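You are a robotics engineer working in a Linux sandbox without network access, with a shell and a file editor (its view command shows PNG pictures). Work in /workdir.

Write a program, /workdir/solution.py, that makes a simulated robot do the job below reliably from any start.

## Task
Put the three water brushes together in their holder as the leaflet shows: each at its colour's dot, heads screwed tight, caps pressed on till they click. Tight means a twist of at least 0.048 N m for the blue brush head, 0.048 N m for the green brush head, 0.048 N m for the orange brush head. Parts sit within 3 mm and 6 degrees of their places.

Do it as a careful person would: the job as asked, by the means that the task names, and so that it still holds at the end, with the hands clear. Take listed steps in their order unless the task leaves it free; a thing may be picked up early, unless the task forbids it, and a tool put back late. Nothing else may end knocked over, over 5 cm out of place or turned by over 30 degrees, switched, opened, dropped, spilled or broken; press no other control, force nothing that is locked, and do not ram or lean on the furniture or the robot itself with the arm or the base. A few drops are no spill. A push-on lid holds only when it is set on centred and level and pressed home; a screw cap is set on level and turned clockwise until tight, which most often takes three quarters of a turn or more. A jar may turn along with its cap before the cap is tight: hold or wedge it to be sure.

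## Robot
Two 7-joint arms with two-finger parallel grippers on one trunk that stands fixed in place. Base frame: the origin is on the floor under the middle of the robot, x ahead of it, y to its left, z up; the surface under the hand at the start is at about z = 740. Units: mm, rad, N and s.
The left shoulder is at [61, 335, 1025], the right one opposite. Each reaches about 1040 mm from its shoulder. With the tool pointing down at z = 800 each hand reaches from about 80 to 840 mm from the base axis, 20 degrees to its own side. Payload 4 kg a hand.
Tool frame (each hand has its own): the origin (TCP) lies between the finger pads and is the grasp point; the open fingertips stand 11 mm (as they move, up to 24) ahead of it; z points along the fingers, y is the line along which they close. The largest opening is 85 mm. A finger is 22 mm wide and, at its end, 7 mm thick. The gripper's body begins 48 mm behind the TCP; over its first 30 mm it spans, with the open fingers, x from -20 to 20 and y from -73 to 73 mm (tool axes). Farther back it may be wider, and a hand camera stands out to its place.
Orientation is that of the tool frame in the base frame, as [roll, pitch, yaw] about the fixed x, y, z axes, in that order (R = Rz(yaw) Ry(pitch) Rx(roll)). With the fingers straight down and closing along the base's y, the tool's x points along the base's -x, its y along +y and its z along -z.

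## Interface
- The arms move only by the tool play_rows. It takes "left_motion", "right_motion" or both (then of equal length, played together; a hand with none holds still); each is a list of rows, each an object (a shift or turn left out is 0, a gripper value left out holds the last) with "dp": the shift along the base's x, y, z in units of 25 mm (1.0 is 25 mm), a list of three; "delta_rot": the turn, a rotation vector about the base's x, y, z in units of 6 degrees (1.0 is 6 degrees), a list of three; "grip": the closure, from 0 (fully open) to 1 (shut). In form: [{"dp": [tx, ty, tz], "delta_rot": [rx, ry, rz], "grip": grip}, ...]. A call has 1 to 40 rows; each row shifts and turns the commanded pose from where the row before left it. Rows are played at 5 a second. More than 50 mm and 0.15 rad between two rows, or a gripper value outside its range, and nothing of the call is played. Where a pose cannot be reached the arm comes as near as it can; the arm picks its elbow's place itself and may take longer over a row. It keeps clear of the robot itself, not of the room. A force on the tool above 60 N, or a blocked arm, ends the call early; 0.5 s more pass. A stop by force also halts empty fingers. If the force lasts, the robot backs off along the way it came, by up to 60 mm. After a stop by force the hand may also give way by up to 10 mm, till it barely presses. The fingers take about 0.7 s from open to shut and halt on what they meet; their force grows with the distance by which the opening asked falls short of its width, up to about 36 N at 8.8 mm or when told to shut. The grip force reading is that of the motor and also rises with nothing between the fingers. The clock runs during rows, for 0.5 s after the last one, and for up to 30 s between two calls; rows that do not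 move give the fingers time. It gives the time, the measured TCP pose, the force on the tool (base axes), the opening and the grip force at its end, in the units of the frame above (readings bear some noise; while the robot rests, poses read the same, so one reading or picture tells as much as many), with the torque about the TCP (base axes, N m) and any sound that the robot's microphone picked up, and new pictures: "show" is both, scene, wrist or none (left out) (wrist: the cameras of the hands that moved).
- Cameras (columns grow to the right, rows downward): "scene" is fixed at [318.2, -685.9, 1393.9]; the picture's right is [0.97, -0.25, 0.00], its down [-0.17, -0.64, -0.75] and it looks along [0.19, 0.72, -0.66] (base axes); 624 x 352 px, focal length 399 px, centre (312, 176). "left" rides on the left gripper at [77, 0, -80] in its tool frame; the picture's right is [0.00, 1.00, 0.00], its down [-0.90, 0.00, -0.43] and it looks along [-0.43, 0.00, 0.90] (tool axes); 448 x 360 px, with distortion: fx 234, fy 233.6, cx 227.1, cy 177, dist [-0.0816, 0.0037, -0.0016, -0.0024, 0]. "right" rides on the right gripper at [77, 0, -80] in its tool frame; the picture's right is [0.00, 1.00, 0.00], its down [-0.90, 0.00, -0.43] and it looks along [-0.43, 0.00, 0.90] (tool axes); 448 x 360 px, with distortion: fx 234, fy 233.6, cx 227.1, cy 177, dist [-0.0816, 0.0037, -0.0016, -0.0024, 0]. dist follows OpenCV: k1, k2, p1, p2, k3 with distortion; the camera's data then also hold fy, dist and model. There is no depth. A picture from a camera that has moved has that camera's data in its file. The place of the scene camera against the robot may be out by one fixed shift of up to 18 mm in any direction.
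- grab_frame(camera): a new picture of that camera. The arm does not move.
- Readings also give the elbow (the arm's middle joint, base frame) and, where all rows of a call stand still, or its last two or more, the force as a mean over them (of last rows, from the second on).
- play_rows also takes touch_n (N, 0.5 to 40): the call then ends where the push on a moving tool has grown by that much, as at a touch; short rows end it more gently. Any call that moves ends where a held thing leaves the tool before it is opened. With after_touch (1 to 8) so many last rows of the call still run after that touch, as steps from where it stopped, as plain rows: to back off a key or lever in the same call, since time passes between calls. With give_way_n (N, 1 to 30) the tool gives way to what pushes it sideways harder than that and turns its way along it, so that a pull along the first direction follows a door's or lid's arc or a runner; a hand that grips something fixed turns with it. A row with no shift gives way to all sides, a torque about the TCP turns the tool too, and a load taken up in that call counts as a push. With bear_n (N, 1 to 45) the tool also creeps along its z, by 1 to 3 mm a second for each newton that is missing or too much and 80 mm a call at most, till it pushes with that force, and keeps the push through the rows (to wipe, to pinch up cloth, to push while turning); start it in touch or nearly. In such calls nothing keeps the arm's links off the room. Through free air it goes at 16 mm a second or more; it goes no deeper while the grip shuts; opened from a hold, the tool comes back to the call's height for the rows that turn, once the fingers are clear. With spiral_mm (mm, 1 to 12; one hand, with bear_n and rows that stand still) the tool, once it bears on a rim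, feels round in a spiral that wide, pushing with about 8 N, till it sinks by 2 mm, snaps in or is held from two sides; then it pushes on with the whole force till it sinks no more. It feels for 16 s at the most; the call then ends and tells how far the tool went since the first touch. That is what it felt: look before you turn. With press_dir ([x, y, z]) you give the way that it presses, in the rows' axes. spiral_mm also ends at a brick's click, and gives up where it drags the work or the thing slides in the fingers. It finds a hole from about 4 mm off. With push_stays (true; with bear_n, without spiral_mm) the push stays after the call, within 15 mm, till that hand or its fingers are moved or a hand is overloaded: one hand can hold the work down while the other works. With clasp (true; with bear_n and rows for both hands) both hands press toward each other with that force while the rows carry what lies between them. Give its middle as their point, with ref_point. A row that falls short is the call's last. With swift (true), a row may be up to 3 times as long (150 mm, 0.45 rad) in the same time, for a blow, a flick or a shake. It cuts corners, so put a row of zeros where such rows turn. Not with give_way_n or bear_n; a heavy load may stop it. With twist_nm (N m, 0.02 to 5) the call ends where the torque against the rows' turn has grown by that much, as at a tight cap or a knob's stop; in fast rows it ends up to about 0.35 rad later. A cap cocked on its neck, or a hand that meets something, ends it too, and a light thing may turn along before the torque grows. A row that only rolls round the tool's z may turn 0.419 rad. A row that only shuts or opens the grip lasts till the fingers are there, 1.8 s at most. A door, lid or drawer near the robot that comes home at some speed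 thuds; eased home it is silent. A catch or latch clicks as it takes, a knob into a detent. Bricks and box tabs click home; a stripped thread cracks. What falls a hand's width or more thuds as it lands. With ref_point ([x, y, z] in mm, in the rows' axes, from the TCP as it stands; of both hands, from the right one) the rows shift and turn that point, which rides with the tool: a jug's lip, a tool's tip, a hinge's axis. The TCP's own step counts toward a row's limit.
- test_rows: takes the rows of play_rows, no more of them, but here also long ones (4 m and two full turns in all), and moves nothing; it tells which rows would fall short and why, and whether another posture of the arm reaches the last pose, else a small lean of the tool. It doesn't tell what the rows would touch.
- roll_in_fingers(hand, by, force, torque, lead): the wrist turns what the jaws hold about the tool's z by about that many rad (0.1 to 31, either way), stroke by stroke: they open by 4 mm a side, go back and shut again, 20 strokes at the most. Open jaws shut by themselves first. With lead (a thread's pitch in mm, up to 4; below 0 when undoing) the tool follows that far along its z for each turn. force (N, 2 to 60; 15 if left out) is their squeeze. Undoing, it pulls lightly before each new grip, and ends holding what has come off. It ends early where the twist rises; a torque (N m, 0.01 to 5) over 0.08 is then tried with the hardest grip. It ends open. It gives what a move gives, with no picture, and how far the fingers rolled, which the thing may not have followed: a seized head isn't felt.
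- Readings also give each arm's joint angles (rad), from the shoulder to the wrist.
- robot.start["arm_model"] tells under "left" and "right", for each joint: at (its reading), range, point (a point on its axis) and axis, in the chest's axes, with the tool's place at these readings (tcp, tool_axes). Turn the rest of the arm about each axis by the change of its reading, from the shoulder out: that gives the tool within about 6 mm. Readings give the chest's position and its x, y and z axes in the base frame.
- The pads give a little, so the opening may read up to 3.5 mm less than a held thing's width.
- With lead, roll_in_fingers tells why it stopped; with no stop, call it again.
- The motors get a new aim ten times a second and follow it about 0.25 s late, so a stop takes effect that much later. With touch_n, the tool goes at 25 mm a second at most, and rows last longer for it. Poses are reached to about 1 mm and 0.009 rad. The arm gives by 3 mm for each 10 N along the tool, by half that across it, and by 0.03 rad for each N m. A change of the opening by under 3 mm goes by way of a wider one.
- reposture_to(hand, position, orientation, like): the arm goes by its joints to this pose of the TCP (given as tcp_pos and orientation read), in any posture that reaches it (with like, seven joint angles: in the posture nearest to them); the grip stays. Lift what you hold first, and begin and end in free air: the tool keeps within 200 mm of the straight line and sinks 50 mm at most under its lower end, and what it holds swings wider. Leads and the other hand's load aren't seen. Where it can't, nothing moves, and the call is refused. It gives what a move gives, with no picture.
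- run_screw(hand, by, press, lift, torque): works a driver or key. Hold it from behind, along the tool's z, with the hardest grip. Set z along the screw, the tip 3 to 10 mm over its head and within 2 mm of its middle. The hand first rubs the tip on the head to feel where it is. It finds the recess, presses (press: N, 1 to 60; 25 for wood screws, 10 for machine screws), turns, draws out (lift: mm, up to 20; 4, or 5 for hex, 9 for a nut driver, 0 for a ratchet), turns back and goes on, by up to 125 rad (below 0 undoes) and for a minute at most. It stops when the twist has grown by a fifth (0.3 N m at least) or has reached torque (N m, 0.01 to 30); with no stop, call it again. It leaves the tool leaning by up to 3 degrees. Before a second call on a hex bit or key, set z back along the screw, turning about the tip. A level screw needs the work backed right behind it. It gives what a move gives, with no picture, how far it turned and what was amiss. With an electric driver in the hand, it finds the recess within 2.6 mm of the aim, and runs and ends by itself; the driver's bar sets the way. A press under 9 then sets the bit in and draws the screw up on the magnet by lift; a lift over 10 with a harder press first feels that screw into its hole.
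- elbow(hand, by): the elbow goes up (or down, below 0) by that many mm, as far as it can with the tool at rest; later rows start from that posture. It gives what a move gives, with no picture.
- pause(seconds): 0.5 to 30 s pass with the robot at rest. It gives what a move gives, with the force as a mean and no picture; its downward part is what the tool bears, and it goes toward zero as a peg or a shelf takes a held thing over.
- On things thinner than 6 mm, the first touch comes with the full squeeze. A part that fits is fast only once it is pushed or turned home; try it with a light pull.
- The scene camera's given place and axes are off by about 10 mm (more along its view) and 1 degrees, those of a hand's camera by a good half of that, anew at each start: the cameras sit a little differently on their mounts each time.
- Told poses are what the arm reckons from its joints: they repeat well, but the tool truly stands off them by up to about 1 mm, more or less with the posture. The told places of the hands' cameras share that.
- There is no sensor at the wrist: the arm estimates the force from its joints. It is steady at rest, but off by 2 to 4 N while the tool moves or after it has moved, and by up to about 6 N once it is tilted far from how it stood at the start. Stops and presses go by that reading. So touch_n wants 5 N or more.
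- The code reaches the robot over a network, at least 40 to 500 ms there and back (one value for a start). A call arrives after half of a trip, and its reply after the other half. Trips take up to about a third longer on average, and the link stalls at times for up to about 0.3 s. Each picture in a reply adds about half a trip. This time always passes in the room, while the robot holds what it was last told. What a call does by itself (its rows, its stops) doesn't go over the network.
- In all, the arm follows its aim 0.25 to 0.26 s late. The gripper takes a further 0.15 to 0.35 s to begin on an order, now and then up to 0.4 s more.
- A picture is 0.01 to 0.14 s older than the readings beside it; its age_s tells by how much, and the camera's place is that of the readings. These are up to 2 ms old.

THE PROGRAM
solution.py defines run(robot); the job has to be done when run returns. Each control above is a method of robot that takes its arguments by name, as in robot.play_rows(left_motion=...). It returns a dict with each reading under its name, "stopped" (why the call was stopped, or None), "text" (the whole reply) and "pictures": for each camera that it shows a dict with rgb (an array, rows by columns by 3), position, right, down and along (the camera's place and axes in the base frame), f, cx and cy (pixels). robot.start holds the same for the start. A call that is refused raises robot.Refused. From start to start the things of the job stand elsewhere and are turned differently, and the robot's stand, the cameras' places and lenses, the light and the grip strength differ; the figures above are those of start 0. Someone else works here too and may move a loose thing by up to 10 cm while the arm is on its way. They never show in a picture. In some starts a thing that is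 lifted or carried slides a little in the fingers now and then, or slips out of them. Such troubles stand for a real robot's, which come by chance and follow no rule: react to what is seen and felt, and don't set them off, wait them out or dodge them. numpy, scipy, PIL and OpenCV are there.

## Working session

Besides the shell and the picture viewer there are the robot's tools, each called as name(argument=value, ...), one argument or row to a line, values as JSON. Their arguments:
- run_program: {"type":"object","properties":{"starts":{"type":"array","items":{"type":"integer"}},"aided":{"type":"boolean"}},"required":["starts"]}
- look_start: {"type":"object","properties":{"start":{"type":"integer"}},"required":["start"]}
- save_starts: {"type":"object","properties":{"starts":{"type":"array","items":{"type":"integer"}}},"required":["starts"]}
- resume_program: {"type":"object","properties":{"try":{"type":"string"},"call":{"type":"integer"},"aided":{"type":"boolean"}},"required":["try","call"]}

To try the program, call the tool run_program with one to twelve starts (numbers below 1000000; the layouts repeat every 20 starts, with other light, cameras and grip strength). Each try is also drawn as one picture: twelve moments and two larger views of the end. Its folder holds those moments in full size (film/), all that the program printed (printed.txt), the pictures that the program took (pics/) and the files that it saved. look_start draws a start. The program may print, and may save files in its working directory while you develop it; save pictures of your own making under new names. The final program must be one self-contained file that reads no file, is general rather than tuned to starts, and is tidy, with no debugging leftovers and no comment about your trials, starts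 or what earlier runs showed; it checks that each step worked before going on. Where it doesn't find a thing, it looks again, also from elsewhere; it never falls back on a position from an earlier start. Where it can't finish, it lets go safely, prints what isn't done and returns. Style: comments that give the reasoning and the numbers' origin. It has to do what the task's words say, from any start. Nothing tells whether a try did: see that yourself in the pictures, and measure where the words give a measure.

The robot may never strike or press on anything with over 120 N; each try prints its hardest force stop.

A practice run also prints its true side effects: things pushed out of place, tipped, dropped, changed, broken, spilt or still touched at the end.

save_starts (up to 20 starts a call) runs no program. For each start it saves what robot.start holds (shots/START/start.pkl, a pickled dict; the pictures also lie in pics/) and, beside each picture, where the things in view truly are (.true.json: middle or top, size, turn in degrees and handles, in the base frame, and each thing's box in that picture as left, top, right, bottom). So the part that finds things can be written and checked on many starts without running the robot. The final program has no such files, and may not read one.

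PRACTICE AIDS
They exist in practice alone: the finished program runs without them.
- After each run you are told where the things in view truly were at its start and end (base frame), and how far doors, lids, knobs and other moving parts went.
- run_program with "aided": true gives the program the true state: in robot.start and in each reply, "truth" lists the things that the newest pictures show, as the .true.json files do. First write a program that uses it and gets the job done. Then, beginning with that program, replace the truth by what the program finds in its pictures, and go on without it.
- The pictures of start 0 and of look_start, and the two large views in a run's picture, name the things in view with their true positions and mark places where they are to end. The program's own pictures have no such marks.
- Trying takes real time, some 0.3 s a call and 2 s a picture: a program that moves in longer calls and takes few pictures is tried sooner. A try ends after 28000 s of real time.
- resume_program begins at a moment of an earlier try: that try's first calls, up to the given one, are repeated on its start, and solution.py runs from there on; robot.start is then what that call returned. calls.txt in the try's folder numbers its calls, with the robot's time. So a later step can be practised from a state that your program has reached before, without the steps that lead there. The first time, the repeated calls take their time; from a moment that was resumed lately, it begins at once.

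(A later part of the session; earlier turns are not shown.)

run_program(
  starts=[80,81,82,83,84,85,86,87,88,89,90,91],
  aided=true,
)

```text
start 80: the program ran to its end; ended at 1272 s after 941 calls; force stops 0; side effects: none; picture: runs/018_start80/film.png
truly, at the start (base frame, mm): blue brush barrel middle [514.0, 210.0, 764.0], turned -90.0 degrees; green brush barrel middle [514.0, 280.0, 764.0], turned -90.0 degrees; orange brush barrel middle [514.0, 140.0, 764.0], turned -90.0 degrees; blue brush head middle [425.0, -373.0, 784.0], turned 124.0 degrees; blue brush cap middle [480.0, -232.0, 779.0], turned -74.0 degrees; green brush head middle [465.0, -200.0, 784.0], turned -90.0 degrees; green brush cap middle [536.0, -347.0, 779.0], turned 142.0 degrees; orange brush head middle [441.0, -305.0, 784.0], turned 77.0 degrees; orange brush cap middle [642.0, -192.0, 779.0], turned 71.0 degrees; brush holder middle [535.0, -30.0, 775.0], turned -90.0 degrees; drawing board middle [510.0, -30.0, 757.0], turned -90.0 degrees
truly, at the end (base frame, mm): blue brush barrel middle [536.0, 31.0, 815.0], turned 90.0 degrees; green brush barrel middle [415.0, 27.0, 766.0], turned -176.0 degrees; orange brush barrel middle [536.0, -89.0, 815.0], turned -92.0 degrees; blue brush head middle [536.0, 31.0, 882.0], turned 171.0 degrees; blue brush cap middle [536.0, 31.0, 895.0], turned -46.0 degrees; green brush head middle [465.0, -200.0, 784.0], turned -90.0 degrees; green brush cap middle [536.0, -347.0, 779.0], turned 142.0 degrees; orange brush head middle [536.0, -89.0, 882.0], turned 71.0 degrees; orange brush cap middle [536.0, -89.0, 895.0], turned 98.0 degrees; brush holder middle [536.0, -29.0, 775.0], turned -90.0 degrees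; drawing board middle [510.0, -30.0, 757.0], turned -90.0 degrees; water brush leaflet middle [813.0, -35.0, 873.0], turned -90.0 degrees
INJECT 6
1271 Not done: green barrel, green head, green cap.

start 81: the program ran to its end; ended at 924 s after 525 calls; force stops 0; side effects: none; picture: runs/018_start81/film.png
truly, at the start (base frame, mm): blue brush barrel middle [464.0, 160.0, 764.0], turned -90.0 degrees; green brush barrel middle [464.0, 230.0, 764.0], turned -90.0 degrees; orange brush barrel middle [464.0, 90.0, 764.0], turned -90.0 degrees; blue brush head middle [370.0, -367.0, 784.0], turned -143.0 degrees; blue brush cap middle [463.0, -329.0, 779.0], turned 23.0 degrees; green brush head middle [343.0, -194.0, 784.0], turned -151.0 degrees; green brush cap middle [400.0, -398.0, 779.0], turned 79.0 degrees; orange brush head middle [351.0, -298.0, 784.0], turned 131.0 degrees; orange brush cap middle [510.0, -280.0, 779.0], turned 14.0 degrees; brush holder middle [485.0, -80.0, 775.0], turned -90.0 degrees; drawing board middle [460.0, -80.0, 757.0], turned -90.0 degrees; water brush leaflet middle [755.0, -80.0, 873.0], turned -90.0 degrees
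truly, at the end (base frame, mm): blue brush barrel middle [486.0, -19.0, 815.0], turned -90.0 degrees; green brush barrel middle [485.0, -80.0, 815.0], turned 88.0 degrees; orange brush barrel middle [486.0, -139.0, 815.0], turned -91.0 degrees; blue brush head middle [486.0, -19.0, 882.0], turned -93.0 degrees; blue brush cap middle [486.0, -19.0, 895.0], turned 32.0 degrees; green brush head middle [485.0, -80.0, 882.0], turned -156.0 degrees; green brush cap middle [485.0, -80.0, 895.0], turned 54.0 degrees; orange brush head middle [486.0, -139.0, 882.0], turned 178.0 degrees; orange brush cap middle [486.0, -139.0, 895.0], turned 10.0 degrees; brush holder middle [486.0, -80.0, 775.0], turned -90.0 degrees; drawing board middle [460.0, -80.0, 757.0], turned -90.0 degrees; water brush leaflet middle [755.0, -80.0, 873.0], turned -90.0 degrees
INJECT 4
924 Not done: green cap.

start 82: the program ran to its end; ended at 578 s after 442 calls; force stops 0; side effects: none; picture: runs/018_start82/film.png
truly, at the start (base frame, mm): blue brush barrel middle [514.0, 210.0, 764.0], turned -90.0 degrees; green brush barrel middle [514.0, 280.0, 764.0], turned -90.0 degrees; orange brush barrel middle [514.0, 140.0, 764.0], turned -90.0 degrees; blue brush head middle [514.0, -287.0, 784.0], turned 135.0 degrees; blue brush cap middle [646.0, -262.0, 779.0], turned -65.0 degrees; green brush head middle [465.0, -147.0, 784.0], turned 124.0 degrees; green brush cap middle [571.0, -401.0, 779.0], turned 60.0 degrees; orange brush head middle [428.0, -267.0, 784.0], turned 157.0 degrees; orange brush cap middle [603.0, -224.0, 779.0], turned -152.0 degrees; brush holder middle [535.0, -30.0, 775.0], turned -90.0 degrees; drawing board middle [510.0, -30.0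, 757.0], turned -90.0 degrees; water brush leaflet middle [802.0, -31.0, 873.0], turned -92.0 degrees; blue painting shirt middle [801.0, -391.0, 778.0], its own corners (two of the hem, then the upper outer ends) [[778.0, -420.0, 745.0], [788.0, -362.0, 745.0], [769.0, -296.0, 745.0], [844.0, -441.0, 745.0]], the middle of its top edge [805.0, -356.0, 804.0], 18% lying open; washing basket middle [795.0, -380.0, 770.0], turned -90.0 degrees; yellow painting shirt middle [789.0, 331.0, 778.0], its own corners (two of the hem, then the upper outer ends) [[812.0, 361.0, 745.0], [802.0, 303.0, 745.0], [821.0, 237.0, 745.0], [746.0, 382.0, 745.0]], the middle of its top edge [785.0, 296.0, 804.0], 17% lying open; washing basket middle [795.0, 320.0, 770.0], turned -90.0 degrees
truly, at the end (base frame, mm): blue brush barrel middle [535.0, 30.0, 815.0], turned -90.0 degrees; green brush barrel middle [535.0, -30.0, 815.0], turned -90.0 degrees; orange brush barrel middle [534.0, -91.0, 815.0], turned -91.0 degrees; blue brush head middle [514.0, -287.0, 784.0], turned 135.0 degrees; blue brush cap middle [646.0, -262.0, 779.0], turned -65.0 degrees; green brush head middle [517.0, -60.0, 818.0], turned 116.0 degrees; green brush cap middle [571.0, -401.0, 779.0], turned 60.0 degrees; orange brush head middle [534.0, -91.0, 882.0], turned 152.0 degrees; orange brush cap middle [603.0, -224.0, 779.0], turned -152.0 degrees; brush holder middle [535.0, -30.0, 775.0], turned -90.0 degrees; drawing board middle [510.0, -30.0, 757.0], turned -90.0 degrees; water brush leaflet middle [802.0, -31.0, 873.0], turned -92.0 degrees
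INJECT 6
569 Stopped: no place was found to put the green head down.
578 Stopped: no place was found to put the green head down.
578 Not done: green head, blue head, orange cap, green cap, blue cap.

start 83: the program ran to its end; ended at 1037 s after 608 calls; force stops 0; side effects: none; picture: runs/018_start83/film.png
truly, at the start (base frame, mm): blue brush barrel middle [465.0, 260.0, 764.0], turned -90.0 degrees; green brush barrel middle [465.0, 330.0, 764.0], turned -90.0 degrees; orange brush barrel middle [465.0, 190.0, 764.0], turned -90.0 degrees; blue brush head middle [384.0, -352.0, 784.0], turned 115.0 degrees; blue brush cap middle [553.0, -206.0, 779.0], turned -77.0 degrees; green brush head middle [366.0, -161.0, 784.0], turned -17.0 degrees; green brush cap middle [537.0, -335.0, 779.0], turned -121.0 degrees; orange brush head middle [443.0, -272.0, 784.0], turned 95.0 degrees; orange brush cap middle [566.0, -125.0, 779.0], turned -136.0 degrees; brush holder middle [485.0, 20.0, 775.0], turned -90.0 degrees; drawing board middle [460.0, 20.0, 757.0], turned -90.0 degrees; water brush leaflet middle [771.0, 23.0, 873.0], turned -90.0 degrees; yellow painting shirt middle [740.0, 381.0, 778.0], its own corners (two of the hem, then the upper outer ends) [[762.0, 411.0, 745.0], [752.0, 353.0, 745.0], [772.0, 286.0, 745.0], [696.0, 431.0, 745.0]], the middle of its top edge [735.0, 346.0, 804.0], 17% lying open; blue painting shirt middle [750.0, -341.0, 778.0], its own corners (two of the hem, then the upper outer ends) [[728.0, -371.0, 745.0], [738.0, -313.0, 745.0], [718.0, -246.0, 745.0], [794.0, -391.0, 745.0]], the middle of its top edge [755.0, -306.0, 804.0], 18% lying open; washing basket middle [745.0, 370.0, 770.0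], turned -90.0 degrees; washing basket middle [745.0, -330.0, 770.0], turned -90.0 degrees
truly, at the end (base frame, mm): blue brush barrel middle [486.0, 81.0, 815.0], turned -91.0 degrees; green brush barrel middle [486.0, 21.0, 815.0], turned 90.0 degrees; orange brush barrel middle [486.0, -39.0, 815.0], turned -91.0 degrees; blue brush head middle [486.0, 81.0, 882.0], turned 109.0 degrees; blue brush cap middle [486.0, 81.0, 895.0], turned -71.0 degrees; green brush head middle [486.0, 21.0, 882.0], turned -9.0 degrees; green brush cap middle [486.0, 21.0, 895.0], turned -68.0 degrees; orange brush head middle [486.0, -39.0, 882.0], turned 138.0 degrees; orange brush cap middle [486.0, -39.0, 895.0], turned -139.0 degrees; brush holder middle [486.0, 20.0, 775.0], turned -90.0 degrees; drawing board middle [460.0, 20.0, 757.0], turned -90.0 degrees; water brush leaflet middle [771.0, 23.0, 873.0], turned -90.0 degrees
INJECT 5
1037 All three brushes are put together.

start 84: the program ran to its end; ended at 1472 s after 1076 calls; force stops 0; side effects: none; picture: runs/018_start84/film.png
truly, at the start (base frame, mm): blue brush barrel middle [415.0, 310.0, 764.0], turned -90.0 degrees; green brush barrel middle [415.0, 380.0, 764.0], turned -90.0 degrees; orange brush barrel middle [415.0, 240.0, 764.0], turned -90.0 degrees; blue brush head middle [278.0, -263.0, 784.0], turned -61.0 degrees; blue brush cap middle [428.0, -160.0, 779.0], turned -109.0 degrees; green brush head middle [370.0, -123.0, 784.0], turned -134.0 degrees; green brush cap middle [475.0, -299.0, 779.0], turned -177.0 degrees; orange brush head middle [318.0, -243.0, 784.0], turned -138.0 degrees; orange brush cap middle [487.0, -72.0, 779.0], turned -56.0 degrees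; blue painting shirt middle [700.0, -291.0, 778.0], its own corners (two of the hem, then the upper outer ends) [[678.0, -321.0, 745.0], [688.0, -263.0, 745.0], [668.0, -196.0, 745.0], [744.0, -341.0, 745.0]], the middle of its top edge [705.0, -256.0, 804.0], 18% lying open; brush holder middle [435.0, 70.0, 775.0], turned -90.0 degrees; washing basket middle [695.0, -280.0, 770.0], turned -90.0 degrees; drawing board middle [410.0, 70.0, 757.0], turned -90.0 degrees; water brush leaflet middle [707.0, 64.0, 873.0], turned -90.0 degrees; yellow painting shirt middle [690.0, 431.0, 778.0], its own corners (two of the hem, then the upper outer ends) [[712.0, 461.0, 745.0], [702.0, 403.0, 745.0], [722.0, 336.0, 745.0], [646.0, 481.0, 745.0]], the middle of its top edge [685.0, 396.0, 804.0], 17% lying open; washing basket middle [695.0, 420.0, 770.0], turned -90.0 degrees
truly, at the end (base frame, mm): blue brush barrel middle [435.0, 131.0, 815.0], turned 90.0 degrees; green brush barrel middle [435.0, 70.0, 815.0], turned -90.0 degrees; orange brush barrel middle [319.0, 94.0, 766.0], turned -30.0 degrees; blue brush head middle [435.0, 131.0, 882.0], turned -54.0 degrees; blue brush cap middle [435.0, 131.0, 895.0], turned -137.0 degrees; green brush head middle [435.0, 70.0, 882.0], turned -147.0 degrees; green brush cap middle [435.0, 70.0, 895.0], turned -177.0 degrees; orange brush head middle [318.0, -243.0, 784.0], turned -138.0 degrees; orange brush cap middle [487.0, -72.0, 779.0], turned -56.0 degrees; brush holder middle [435.0, 70.0, 775.0], turned -90.0 degrees; drawing board middle [410.0, 70.0, 757.0], turned -90.0 degrees; water brush leaflet middle [707.0, 64.0, 873.0], turned -90.0 degrees; yellow painting shirt middle [690.0, 431.0, 778.0], its own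 corners (two of the hem, then the upper outer ends) [[712.0, 461.0, 745.0], [702.0, 403.0, 745.0], [722.0, 336.0, 745.0], [646.0, 481.0, 745.0]], the middle of its top edge [685.0, 396.0, 804.0], 17% lying open; washing basket middle [695.0, 420.0, 770.0], turned -90.0 degrees
INJECT 8
1472 Not done: orange barrel, orange head, orange cap.

start 85: the program ran to its end; ended at 1481 s after 686 calls; force stops 0; side effects: none; picture: runs/018_start85/film.png
truly, at the start (base frame, mm): blue brush barrel middle [414.0, 210.0, 764.0], turned -90.0 degrees; green brush barrel middle [414.0, 280.0, 764.0], turned -90.0 degrees; orange brush barrel middle [414.0, 140.0, 764.0], turned -90.0 degrees; blue brush head middle [362.0, -386.0, 784.0], turned 97.0 degrees; blue brush cap middle [490.0, -299.0, 779.0], turned 127.0 degrees; green brush head middle [381.0, -165.0, 784.0], turned 152.0 degrees; green brush cap middle [398.0, -418.0, 761.0], turned 48.0 degrees; orange brush head middle [326.0, -288.0, 784.0], turned -102.0 degrees; orange brush cap middle [511.0, -210.0, 779.0], turned 104.0 degrees; brush holder middle [435.0, -30.0, 775.0], turned -90.0 degrees; water brush leaflet middle [728.0, -31.0, 873.0], turned -92.0 degrees; blue painting shirt middle [701.0, -391.0, 778.0], its own corners (two of the hem, then the upper outer ends) [[678.0, -421.0, 745.0], [688.0, -362.0, 745.0], [669.0, -296.0, 745.0], [744.0, -441.0, 745.0]], the middle of its top edge [705.0, -356.0, 804.0], 18% lying open; drawing board middle [410.0, -30.0, 757.0], turned -90.0 degrees; washing basket middle [695.0, -380.0, 770.0], turned -90.0 degrees; yellow painting shirt middle [689.0, 331.0, 778.0], its own corners (two of the hem, then the upper outer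 ends) [[712.0, 361.0, 745.0], [702.0, 303.0, 745.0], [721.0, 237.0, 745.0], [646.0, 382.0, 745.0]], the middle of its top edge [685.0, 296.0, 804.0], 17% lying open; washing basket middle [695.0, 320.0, 770.0], turned -90.0 degrees
truly, at the end (base frame, mm): blue brush barrel middle [436.0, 30.0, 815.0], turned -90.0 degrees; green brush barrel middle [435.0, -30.0, 815.0], turned -91.0 degrees; orange brush barrel middle [436.0, -89.0, 815.0], turned 90.0 degrees; blue brush head middle [436.0, 30.0, 882.0], turned -177.0 degrees; blue brush cap middle [436.0, 30.0, 895.0], turned 120.0 degrees; green brush head middle [435.0, -30.0, 882.0], turned -75.0 degrees; green brush cap middle [431.0, -70.0, 813.0], turned 31.0 degrees; orange brush head middle [436.0, -89.0, 882.0], turned -92.0 degrees; orange brush cap middle [436.0, -89.0, 895.0], turned 112.0 degrees; brush holder middle [435.0, -30.0, 775.0], turned -90.0 degrees; drawing board middle [410.0, -30.0, 757.0], turned -90.0 degrees; water brush leaflet middle [728.0, -31.0, 873.0], turned -92.0 degrees; yellow painting shirt middle [689.0, 331.0, 778.0], its own corners (two of the hem, then the upper outer ends) [[712.0, 361.0, 745.0], [702.0, 303.0, 745.0], [721.0, 237.0, 745.0], [646.0, 382.0, 745.0]], the middle of its top edge [685.0, 296.0, 804.0], 17% lying open; washing basket middle [695.0, 320.0, 770.0], turned -90.0 degrees
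INJECT 6
1481 Not done: green cap.

start 86: the program ran to its end; ended at 1141 s after 704 calls; force stops 0; side effects: none; picture: runs/018_start86/film.png
truly, at the start (base frame, mm): blue brush barrel middle [464.0, 210.0, 764.0], turned -90.0 degrees; green brush barrel middle [464.0, 280.0, 764.0], turned -90.0 degrees; orange brush barrel middle [464.0, 140.0, 764.0], turned -90.0 degrees; blue brush head middle [371.0, -326.0, 784.0], turned 177.0 degrees; blue brush cap middle [515.0, -270.0, 779.0], turned -90.0 degrees; green brush head middle [367.0, -178.0, 784.0], turned -89.0 degrees; green brush cap middle [489.0, -437.0, 761.0], turned 141.0 degrees; orange brush head middle [470.0, -276.0, 784.0], turned 41.0 degrees; orange brush cap middle [559.0, -199.0, 779.0], turned -45.0 degrees; brush holder middle [485.0, -30.0, 775.0], turned -90.0 degrees; drawing board middle [460.0, -30.0, 757.0], turned -90.0 degrees; blue painting shirt middle [751.0, -391.0, 778.0], its own corners (two of the hem, then the upper outer ends) [[728.0, -421.0, 745.0], [738.0, -362.0, 745.0], [719.0, -296.0, 745.0], [794.0, -441.0, 745.0]], the middle of its top edge [755.0, -356.0, 804.0], 18% lying open; washing basket middle [745.0, -380.0, 770.0], turned -90.0 degrees; water brush leaflet middle [748.0, -27.0, 873.0], turned -90.0 degrees
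truly, at the end (base frame, mm): blue brush barrel middle [486.0, 31.0, 815.0], turned -90.0 degrees; green brush barrel middle [486.0, -29.0, 815.0], turned -90.0 degrees; orange brush barrel middle [486.0, -89.0, 815.0], turned -89.0 degrees; blue brush head middle [486.0, 31.0, 882.0], turned -31.0 degrees; blue brush cap middle [486.0, 31.0, 895.0], turned -28.0 degrees; green brush head middle [486.0, -29.0, 882.0], turned -63.0 degrees; green brush cap middle [486.0, -29.0, 895.0], turned 146.0 degrees; orange brush head middle [486.0, -89.0, 882.0], turned 62.0 degrees; orange brush cap middle [486.0, -89.0, 895.0], turned -30.0 degrees; brush holder middle [485.0, -29.0, 775.0], turned -90.0 degrees; drawing board middle [460.0, -30.0, 757.0], turned -90.0 degrees; water brush leaflet middle [748.0, -27.0, 873.0], turned -90.0 degrees
INJECT 8
1141 All three brushes are put together.

start 87: the program ran to its end; ended at 1211 s after 681 calls; force stops 0; side effects: none; picture: runs/018_start87/film.png
truly, at the start (base frame, mm): blue brush barrel middle [514.0, 210.0, 764.0], turned -90.0 degrees; green brush barrel middle [514.0, 280.0, 764.0], turned -90.0 degrees; orange brush barrel middle [514.0, 140.0, 764.0], turned -90.0 degrees; blue brush head middle [387.0, -301.0, 784.0], turned -95.0 degrees; blue brush cap middle [610.0, -225.0, 779.0], turned -88.0 degrees; green brush head middle [478.0, -98.0, 784.0], turned -128.0 degrees; green brush cap middle [500.0, -285.0, 779.0], turned 69.0 degrees; orange brush head middle [431.0, -227.0, 784.0], turned -161.0 degrees; orange brush cap middle [638.0, -194.0, 779.0], turned 22.0 degrees; brush holder middle [535.0, -30.0, 775.0], turned -90.0 degrees; drawing board middle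 [510.0, -30.0, 757.0], turned -90.0 degrees; blue painting shirt middle [801.0, -391.0, 778.0], its own corners (two of the hem, then the upper outer ends) [[778.0, -420.0, 745.0], [788.0, -362.0, 745.0], [769.0, -296.0, 745.0], [844.0, -441.0, 745.0]], the middle of its top edge [805.0, -356.0, 804.0], 18% lying open; washing basket middle [795.0, -380.0, 770.0], turned -90.0 degrees
truly, at the end (base frame, mm): blue brush barrel middle [536.0, 31.0, 815.0], turned -90.0 degrees; green brush barrel middle [535.0, -29.0, 815.0], turned -91.0 degrees; orange brush barrel middle [535.0, -89.0, 815.0], turned -91.0 degrees; blue brush head middle [536.0, 31.0, 882.0], turned -48.0 degrees; blue brush cap middle [536.0, 31.0, 895.0], turned -86.0 degrees; green brush head middle [535.0, -29.0, 882.0], turned 156.0 degrees; green brush cap middle [529.0, -67.0, 813.0], turned 91.0 degrees; orange brush head middle [535.0, -89.0, 882.0], turned -95.0 degrees; orange brush cap middle [535.0, -89.0, 895.0], turned 32.0 degrees; brush holder middle [535.0, -29.0, 775.0], turned -90.0 degrees; drawing board middle [510.0, -30.0, 757.0], turned -90.0 degrees; water brush leaflet middle [816.0, -31.0, 873.0], turned -89.0 degrees
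INJECT 5
1211 Not done: green cap.

start 88: the program ran to its end; ended at 1083 s after 725 calls; force stops 0; side effects: none; picture: runs/018_start88/film.png
truly, at the start (base frame, mm): blue brush barrel middle [465.0, 160.0, 764.0], turned -90.0 degrees; green brush barrel middle [465.0, 230.0, 764.0], turned -90.0 degrees; orange brush barrel middle [465.0, 90.0, 764.0], turned -90.0 degrees; blue brush head middle [354.0, -375.0, 784.0], turned -142.0 degrees; blue brush cap middle [483.0, -344.0, 779.0], turned 21.0 degrees; green brush head middle [427.0, -144.0, 784.0], turned -154.0 degrees; green brush cap middle [560.0, -380.0, 779.0], turned -105.0 degrees; orange brush head middle [379.0, -273.0, 784.0], turned -9.0 degrees; orange brush cap middle [487.0, -229.0, 779.0], turned -179.0 degrees; brush holder middle [485.0, -80.0, 775.0], turned -90.0 degrees; drawing board middle [460.0, -80.0, 757.0], turned -90.0 degrees; water brush leaflet middle [755.0, -80.0, 873.0], turned -90.0 degrees
truly, at the end (base frame, mm): blue brush barrel middle [485.0, -20.0, 815.0], turned -89.0 degrees; green brush barrel middle [485.0, -80.0, 815.0], turned -90.0 degrees; orange brush barrel middle [485.0, -140.0, 815.0], turned -89.0 degrees; blue brush head middle [485.0, -20.0, 882.0], turned -164.0 degrees; blue brush cap middle [485.0, -20.0, 895.0], turned -50.0 degrees; green brush head middle [445.0, -94.0, 764.0], turned 167.0 degrees; green brush cap middle [560.0, -380.0, 779.0], turned -105.0 degrees; orange brush head middle [485.0, -140.0, 882.0], turned 33.0 degrees; orange brush cap middle [485.0, -140.0, 895.0], turned -174.0 degrees; brush holder middle [485.0, -80.0, 775.0], turned -90.0 degrees; drawing board middle [460.0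, -80.0, 757.0], turned -90.0 degrees; water brush leaflet middle [755.0, -80.0, 873.0], turned -90.0 degrees
INJECT 7
1083 Not done: green head, green cap.

start 89: the program ran to its end; ended at 1382 s after 938 calls; force stops 0; side effects: none; picture: runs/018_start89/film.png
truly, at the start (base frame, mm): blue brush barrel middle [465.0, 310.0, 764.0], turned -90.0 degrees; green brush barrel middle [465.0, 380.0, 764.0], turned -90.0 degrees; orange brush barrel middle [465.0, 240.0, 764.0], turned -90.0 degrees; blue brush head middle [329.0, -216.0, 784.0], turned 7.0 degrees; blue brush cap middle [515.0, -170.0, 779.0], turned -90.0 degrees; green brush head middle [361.0, -6.0, 784.0], turned 109.0 degrees; green brush cap middle [434.0, -263.0, 779.0], turned -66.0 degrees; orange brush head middle [318.0, -120.0, 784.0], turned 105.0 degrees; orange brush cap middle [452.0, -102.0, 779.0], turned 162.0 degrees; brush holder middle [485.0, 70.0, 775.0], turned -90.0 degrees; drawing board middle [460.0, 70.0, 757.0], turned -90.0 degrees; water brush leaflet middle [755.0, 70.0, 873.0], turned -90.0 degrees; yellow painting shirt middle [740.0, 431.0, 778.0], its own corners (two of the hem, then the upper outer ends) [[762.0, 461.0, 745.0], [752.0, 403.0, 745.0], [772.0, 336.0, 745.0], [696.0, 481.0, 745.0]], the middle of its top edge [735.0, 396.0, 804.0], 17% lying open; washing basket middle [745.0, 420.0, 770.0], turned -90.0 degrees
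truly, at the end (base frame, mm): blue brush barrel middle [401.0, 213.0, 766.0], turned 30.0 degrees; green brush barrel middle [486.0, 70.0, 815.0], turned -91.0 degrees; orange brush barrel middle [485.0, 10.0, 815.0], turned -91.0 degrees; blue brush head middle [329.0, -216.0, 784.0], turned 7.0 degrees; blue brush cap middle [515.0, -170.0, 779.0], turned -90.0 degrees; green brush head middle [486.0, 70.0, 882.0], turned 111.0 degrees; green brush cap middle [486.0, 70.0, 895.0], turned -41.0 degrees; orange brush head middle [485.0, 10.0, 882.0], turned -171.0 degrees; orange brush cap middle [485.0, 10.0, 895.0], turned 147.0 degrees; brush holder middle [485.0, 70.0, 775.0], turned -90.0 degrees; drawing board middle [460.0, 70.0, 757.0], turned -90.0 degrees; water brush leaflet middle [755.0, 70.0, 873.0], turned -90.0 degrees
INJECT 6
1382 Not done: blue barrel, blue head, blue cap.

start 90: the program ran to its end; ended at 1158 s after 687 calls; force stops 0; side effects: none; picture: runs/018_start90/film.png
truly, at the start (base frame, mm): blue brush barrel middle [414.0, 360.0, 764.0], turned -90.0 degrees; green brush barrel middle [414.0, 430.0, 764.0], turned -90.0 degrees; orange brush barrel middle [414.0, 290.0, 764.0], turned -90.0 degrees; blue brush head middle [283.0, -137.0, 784.0], turned -64.0 degrees; blue brush cap middle [410.0, -52.0, 779.0], turned -79.0 degrees; green brush head middle [339.0, 35.0, 784.0], turned 135.0 degrees; green brush cap middle [419.0, -150.0, 779.0], turned 147.0 degrees; orange brush head middle [279.0, -30.0, 784.0], turned -91.0 degrees; orange brush cap middle [488.0, -2.0, 779.0], turned 17.0 degrees; brush holder middle [435.0, 120.0, 775.0], turned -90.0 degrees; drawing board middle [410.0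, 120.0, 757.0], turned -90.0 degrees; yellow painting shirt middle [689.0, 481.0, 778.0], its own corners (two of the hem, then the upper outer ends) [[712.0, 511.0, 745.0], [702.0, 453.0, 745.0], [721.0, 387.0, 745.0], [646.0, 532.0, 745.0]], the middle of its top edge [685.0, 446.0, 804.0], 17% lying open; blue painting shirt middle [701.0, -241.0, 778.0], its own corners (two of the hem, then the upper outer ends) [[678.0, -271.0, 745.0], [688.0, -212.0, 745.0], [668.0, -146.0, 745.0], [744.0, -291.0, 745.0]], the middle of its top edge [705.0, -206.0, 804.0], 18% lying open; washing basket middle [695.0, 470.0, 770.0], turned -90.0 degrees; washing basket middle [695.0, -230.0, 770.0], turned -90.0 degrees; water brush leaflet middle [721.0, 122.0, 873.0], turned -88.0 degrees
truly, at the end (base frame, mm): blue brush barrel middle [350.0, 171.0, 766.0], turned -144.0 degrees; green brush barrel middle [435.0, 121.0, 815.0], turned 89.0 degrees; orange brush barrel middle [435.0, 61.0, 815.0], turned -91.0 degrees; blue brush head middle [283.0, -137.0, 784.0], turned -64.0 degrees; blue brush cap middle [410.0, -52.0, 779.0], turned -79.0 degrees; green brush head middle [435.0, 121.0, 882.0], turned -179.0 degrees; green brush cap middle [435.0, 121.0, 895.0], turned 148.0 degrees; orange brush head middle [435.0, 61.0, 882.0], turned -93.0 degrees; orange brush cap middle [435.0, 61.0, 895.0], turned -10.0 degrees; brush holder middle [435.0, 120.0, 775.0], turned -90.0 degrees; drawing board middle [410.0, 120.0, 757.0], turned -90.0 degrees; water brush leaflet middle [721.0, 122.0, 873.0], turned -88.0 degrees
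INJECT 5
1158 Not done: blue barrel, blue head, blue cap.

start 91: the program ran to its end; ended at 1018 s after 545 calls; force stops 0; side effects: none; picture: runs/018_start91/film.png
truly, at the start (base frame, mm): blue brush barrel middle [415.0, 360.0, 764.0], turned -90.0 degrees; green brush barrel middle [415.0, 430.0, 764.0], turned -90.0 degrees; orange brush barrel middle [415.0, 290.0, 764.0], turned -90.0 degrees; blue brush head middle [408.0, -221.0, 784.0], turned 153.0 degrees; blue brush cap middle [517.0, -143.0, 779.0], turned 78.0 degrees; green brush head middle [406.0, -44.0, 784.0], turned -26.0 degrees; green brush cap middle [474.0, -247.0, 779.0], turned 46.0 degrees; orange brush head middle [307.0, -107.0, 784.0], turned 2.0 degrees; orange brush cap middle [534.0, -87.0, 779.0], turned 28.0 degrees; blue painting shirt middle [700.0, -241.0, 778.0], its own corners (two of the hem, then the upper outer ends) [[678.0, -271.0, 745.0], [688.0, -213.0, 745.0], [668.0, -146.0, 745.0], [744.0, -291.0, 745.0]], the middle of its top edge [705.0, -206.0, 804.0], 18% lying open; brush holder middle [435.0, 120.0, 775.0], turned -90.0 degrees; washing basket middle [695.0, -230.0, 770.0], turned -90.0 degrees; water brush leaflet middle [705.0, 120.0, 873.0], turned -90.0 degrees; drawing board middle [410.0, 120.0, 757.0], turned -90.0 degrees; yellow painting shirt middle [690.0, 481.0, 778.0], its own corners (two of the hem, then the upper outer ends) [[712.0, 511.0, 745.0], [702.0, 453.0, 745.0], [722.0, 386.0, 745.0], [646.0, 531.0, 745.0]], the middle of its top edge [685.0, 446.0, 804.0], 17% lying open; washing basket middle [695.0, 470.0, 770.0], turned -90.0 degrees
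truly, at the end (base frame, mm): blue brush barrel middle [436.0, 180.0, 815.0], turned 89.0 degrees; green brush barrel middle [435.0, 120.0, 815.0], turned -90.0 degrees; orange brush barrel middle [435.0, 60.0, 815.0], turned -91.0 degrees; blue brush head middle [436.0, 180.0, 882.0], turned 155.0 degrees; blue brush cap middle [436.0, 180.0, 895.0], turned 76.0 degrees; green brush head middle [435.0, 120.0, 882.0], turned 14.0 degrees; green brush cap middle [435.0, 120.0, 895.0], turned 116.0 degrees; orange brush head middle [435.0, 60.0, 882.0], turned -5.0 degrees; orange brush cap middle [435.0, 60.0, 895.0], turned 27.0 degrees; brush holder middle [435.0, 120.0, 775.0], turned -90.0 degrees; drawing board middle [410.0, 120.0, 757.0], turned -90.0 degrees; water brush leaflet middle [705.0, 120.0, 873.0], turned -90.0 degrees; yellow painting shirt middle [690.0, 481.0, 778.0], its own corners (two of the hem, then the upper outer ends) [[712.0, 511.0, 745.0], [702.0, 453.0, 745.0], [722.0, 386.0, 745.0], [646.0, 531.0, 745.0]], the middle of its top edge [685.0, 446.0, 804.0], 17% lying open; washing basket middle [695.0, 470.0, 770.0], turned -90.0 degrees
INJECT 6
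1018 All three brushes are put together.
```

```bash
cd /workdir; wc -l src/*.py; ls runs | tail -15; for n in 80 84 89 90; do echo "== $n"; grep -E "PRINT|INJECT" runs/018_start$n/log.txt | sed 's/  */ /g; s/PRINT Trying again: //' | cut -c1-150 | uniq -f1 -c; done
```

```text
  186 src/10_head.py
  460 src/20_vision.py
  258 src/25_scene.py
  284 src/30_arm.py
  201 src/40_plan.py
  464 src/50_job.py
 1853 total
017_start77
017_start78
017_start79
018_start80
018_start81
018_start82
018_start83
018_start84
018_start85
018_start86
018_start87
018_start88
018_start89
018_start90
018_start91
== 80
      1  110.2 INJECT drop orange barrel [524.5 102.6 941.6 -0.3 14.9]
      1  112.8 the orange barrel slipped out of the fingers.
      1  189.9 no way to the seat of the green barrel was found.
      1  238.1 INJECT drop green barrel [493.1 47.7 941.8 -16. -35.7]
      1  240.7 the green barrel slipped out of the fingers.
      8  283.9 the green barrel is not where it was.
      1  580.8 INJECT drop blue barrel [503.7 62.8 941.4 48. -32.1]
      1  583.5 the blue barrel slipped out of the fingers.
      1  929.7 INJECT drop orange cap [ 615.7 -167.3 949.5 207.3 -0.2]
      1  933.1 the orange cap slipped out of the fingers.
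      1  990.0 INJECT drop blue cap [ 480.5 -232.2 858. 284.9 0.2]
      1  992.8 the blue cap slipped out of the fingers.
     10 1055.8 the green barrel is not where it was.
      1 1271.4 PRINT Not done: green barrel, green head, green cap.
== 84
      1  115.3 INJECT drop orange barrel [417. 13.3 942. 6.9 -48.3]
      1  117.9 the orange barrel slipped out of the fingers.
      9  137.9 the orange barrel is not where it was.
      1  415.5 INJECT drop green barrel [424. 186.4 941.7 136.7 -5.9]
      1  418.0 the green barrel slipped out of the fingers.
      1  507.0 no way to the seat of the blue barrel was found.
      1  585.5 INJECT drop green head [ 370.1 -123. 864.1 104.9 -0.2]
      1  588.3 the green head slipped out of the fingers.
      1  762.2 INJECT drop blue head [ 335.4 -120.6 966.9 179.3 -0.1]
      1  764.7 the blue head slipped out of the fingers.
      1  922.7 INJECT drop green cap [ 454.5 -113.8 931.4 222.1 0.1]
      1  925.2 the green cap slipped out of the fingers.
      1  979.9 INJECT drop blue cap [ 427.9 -159. 891.5 299.8 -0.2]
      1  982.6 the blue cap slipped out of the fingers.
      2 1042.4 the orange barrel is not where it was.
      1 1184.2 the orange barrel does not go onto its seat.
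      1 1219.1 the orange barrel is not where it was.
      1 1327.5 the orange barrel does not go onto its seat.
      5 1358.3 the orange barrel is not where it was.
      1 1471.9 PRINT Not done: orange barrel, orange head, orange cap.
== 89
      1  110.5 INJECT drop orange barrel [468. 88.3 940.1 122.4 -19.6]
      1  113.5 the orange barrel slipped out of the fingers.
      1  265.9 INJECT drop blue barrel [481.6 310.3 862.9 0.7 39.9]
      1  268.7 the blue barrel slipped out of the fingers.
      1  316.8 the blue barrel is not where it was.
      1  449.3 the blue barrel does not go onto its seat.
      7  480.2 the blue barrel is not where it was.
      1  789.6 INJECT drop green head [485.2 70. 940.6 117.9 -0.3]
      1  792.6 the green head slipped out of the fingers.
      1  951.4 INJECT drop orange cap [ 452.8 -101.1 941.6 134.9 0.1]
      1  954.2 the orange cap slipped out of the fingers.
      1 1040.6 INJECT drop green cap [484.7 70.1 991.8 -45.6 -0.1]
      1 1043.7 the green cap slipped out of the fingers.
     10 1116.8 the blue barrel is not where it was.
      1 1381.8 PRINT Not done: blue barrel, blue head, blue cap.
== 90
      1  107.9 INJECT drop orange barrel [ 414.3 60.2 941.5 -360.6 -50. ]
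      1  110.7 the orange barrel slipped out of the fingers.
      1  200.2 INJECT drop blue barrel [ 449.1 227.1 942. -133.7 -27. ]
      1  203.2 the blue barrel slipped out of the fingers.
      6  218.8 the blue barrel is not where it was.
      1  398.1 the right arm was stopped on its way.
      2  416.1 the blue barrel is not where it was.
      1  747.1 INJECT drop orange cap [487.7 -1.8 967.4 284.6 0. ]
      1  749.9 the orange cap slipped out of the fingers.
     10  855.8 the blue barrel is not where it was.
      1 1158.3 PRINT Not done: blue barrel, blue head, blue cap.
```

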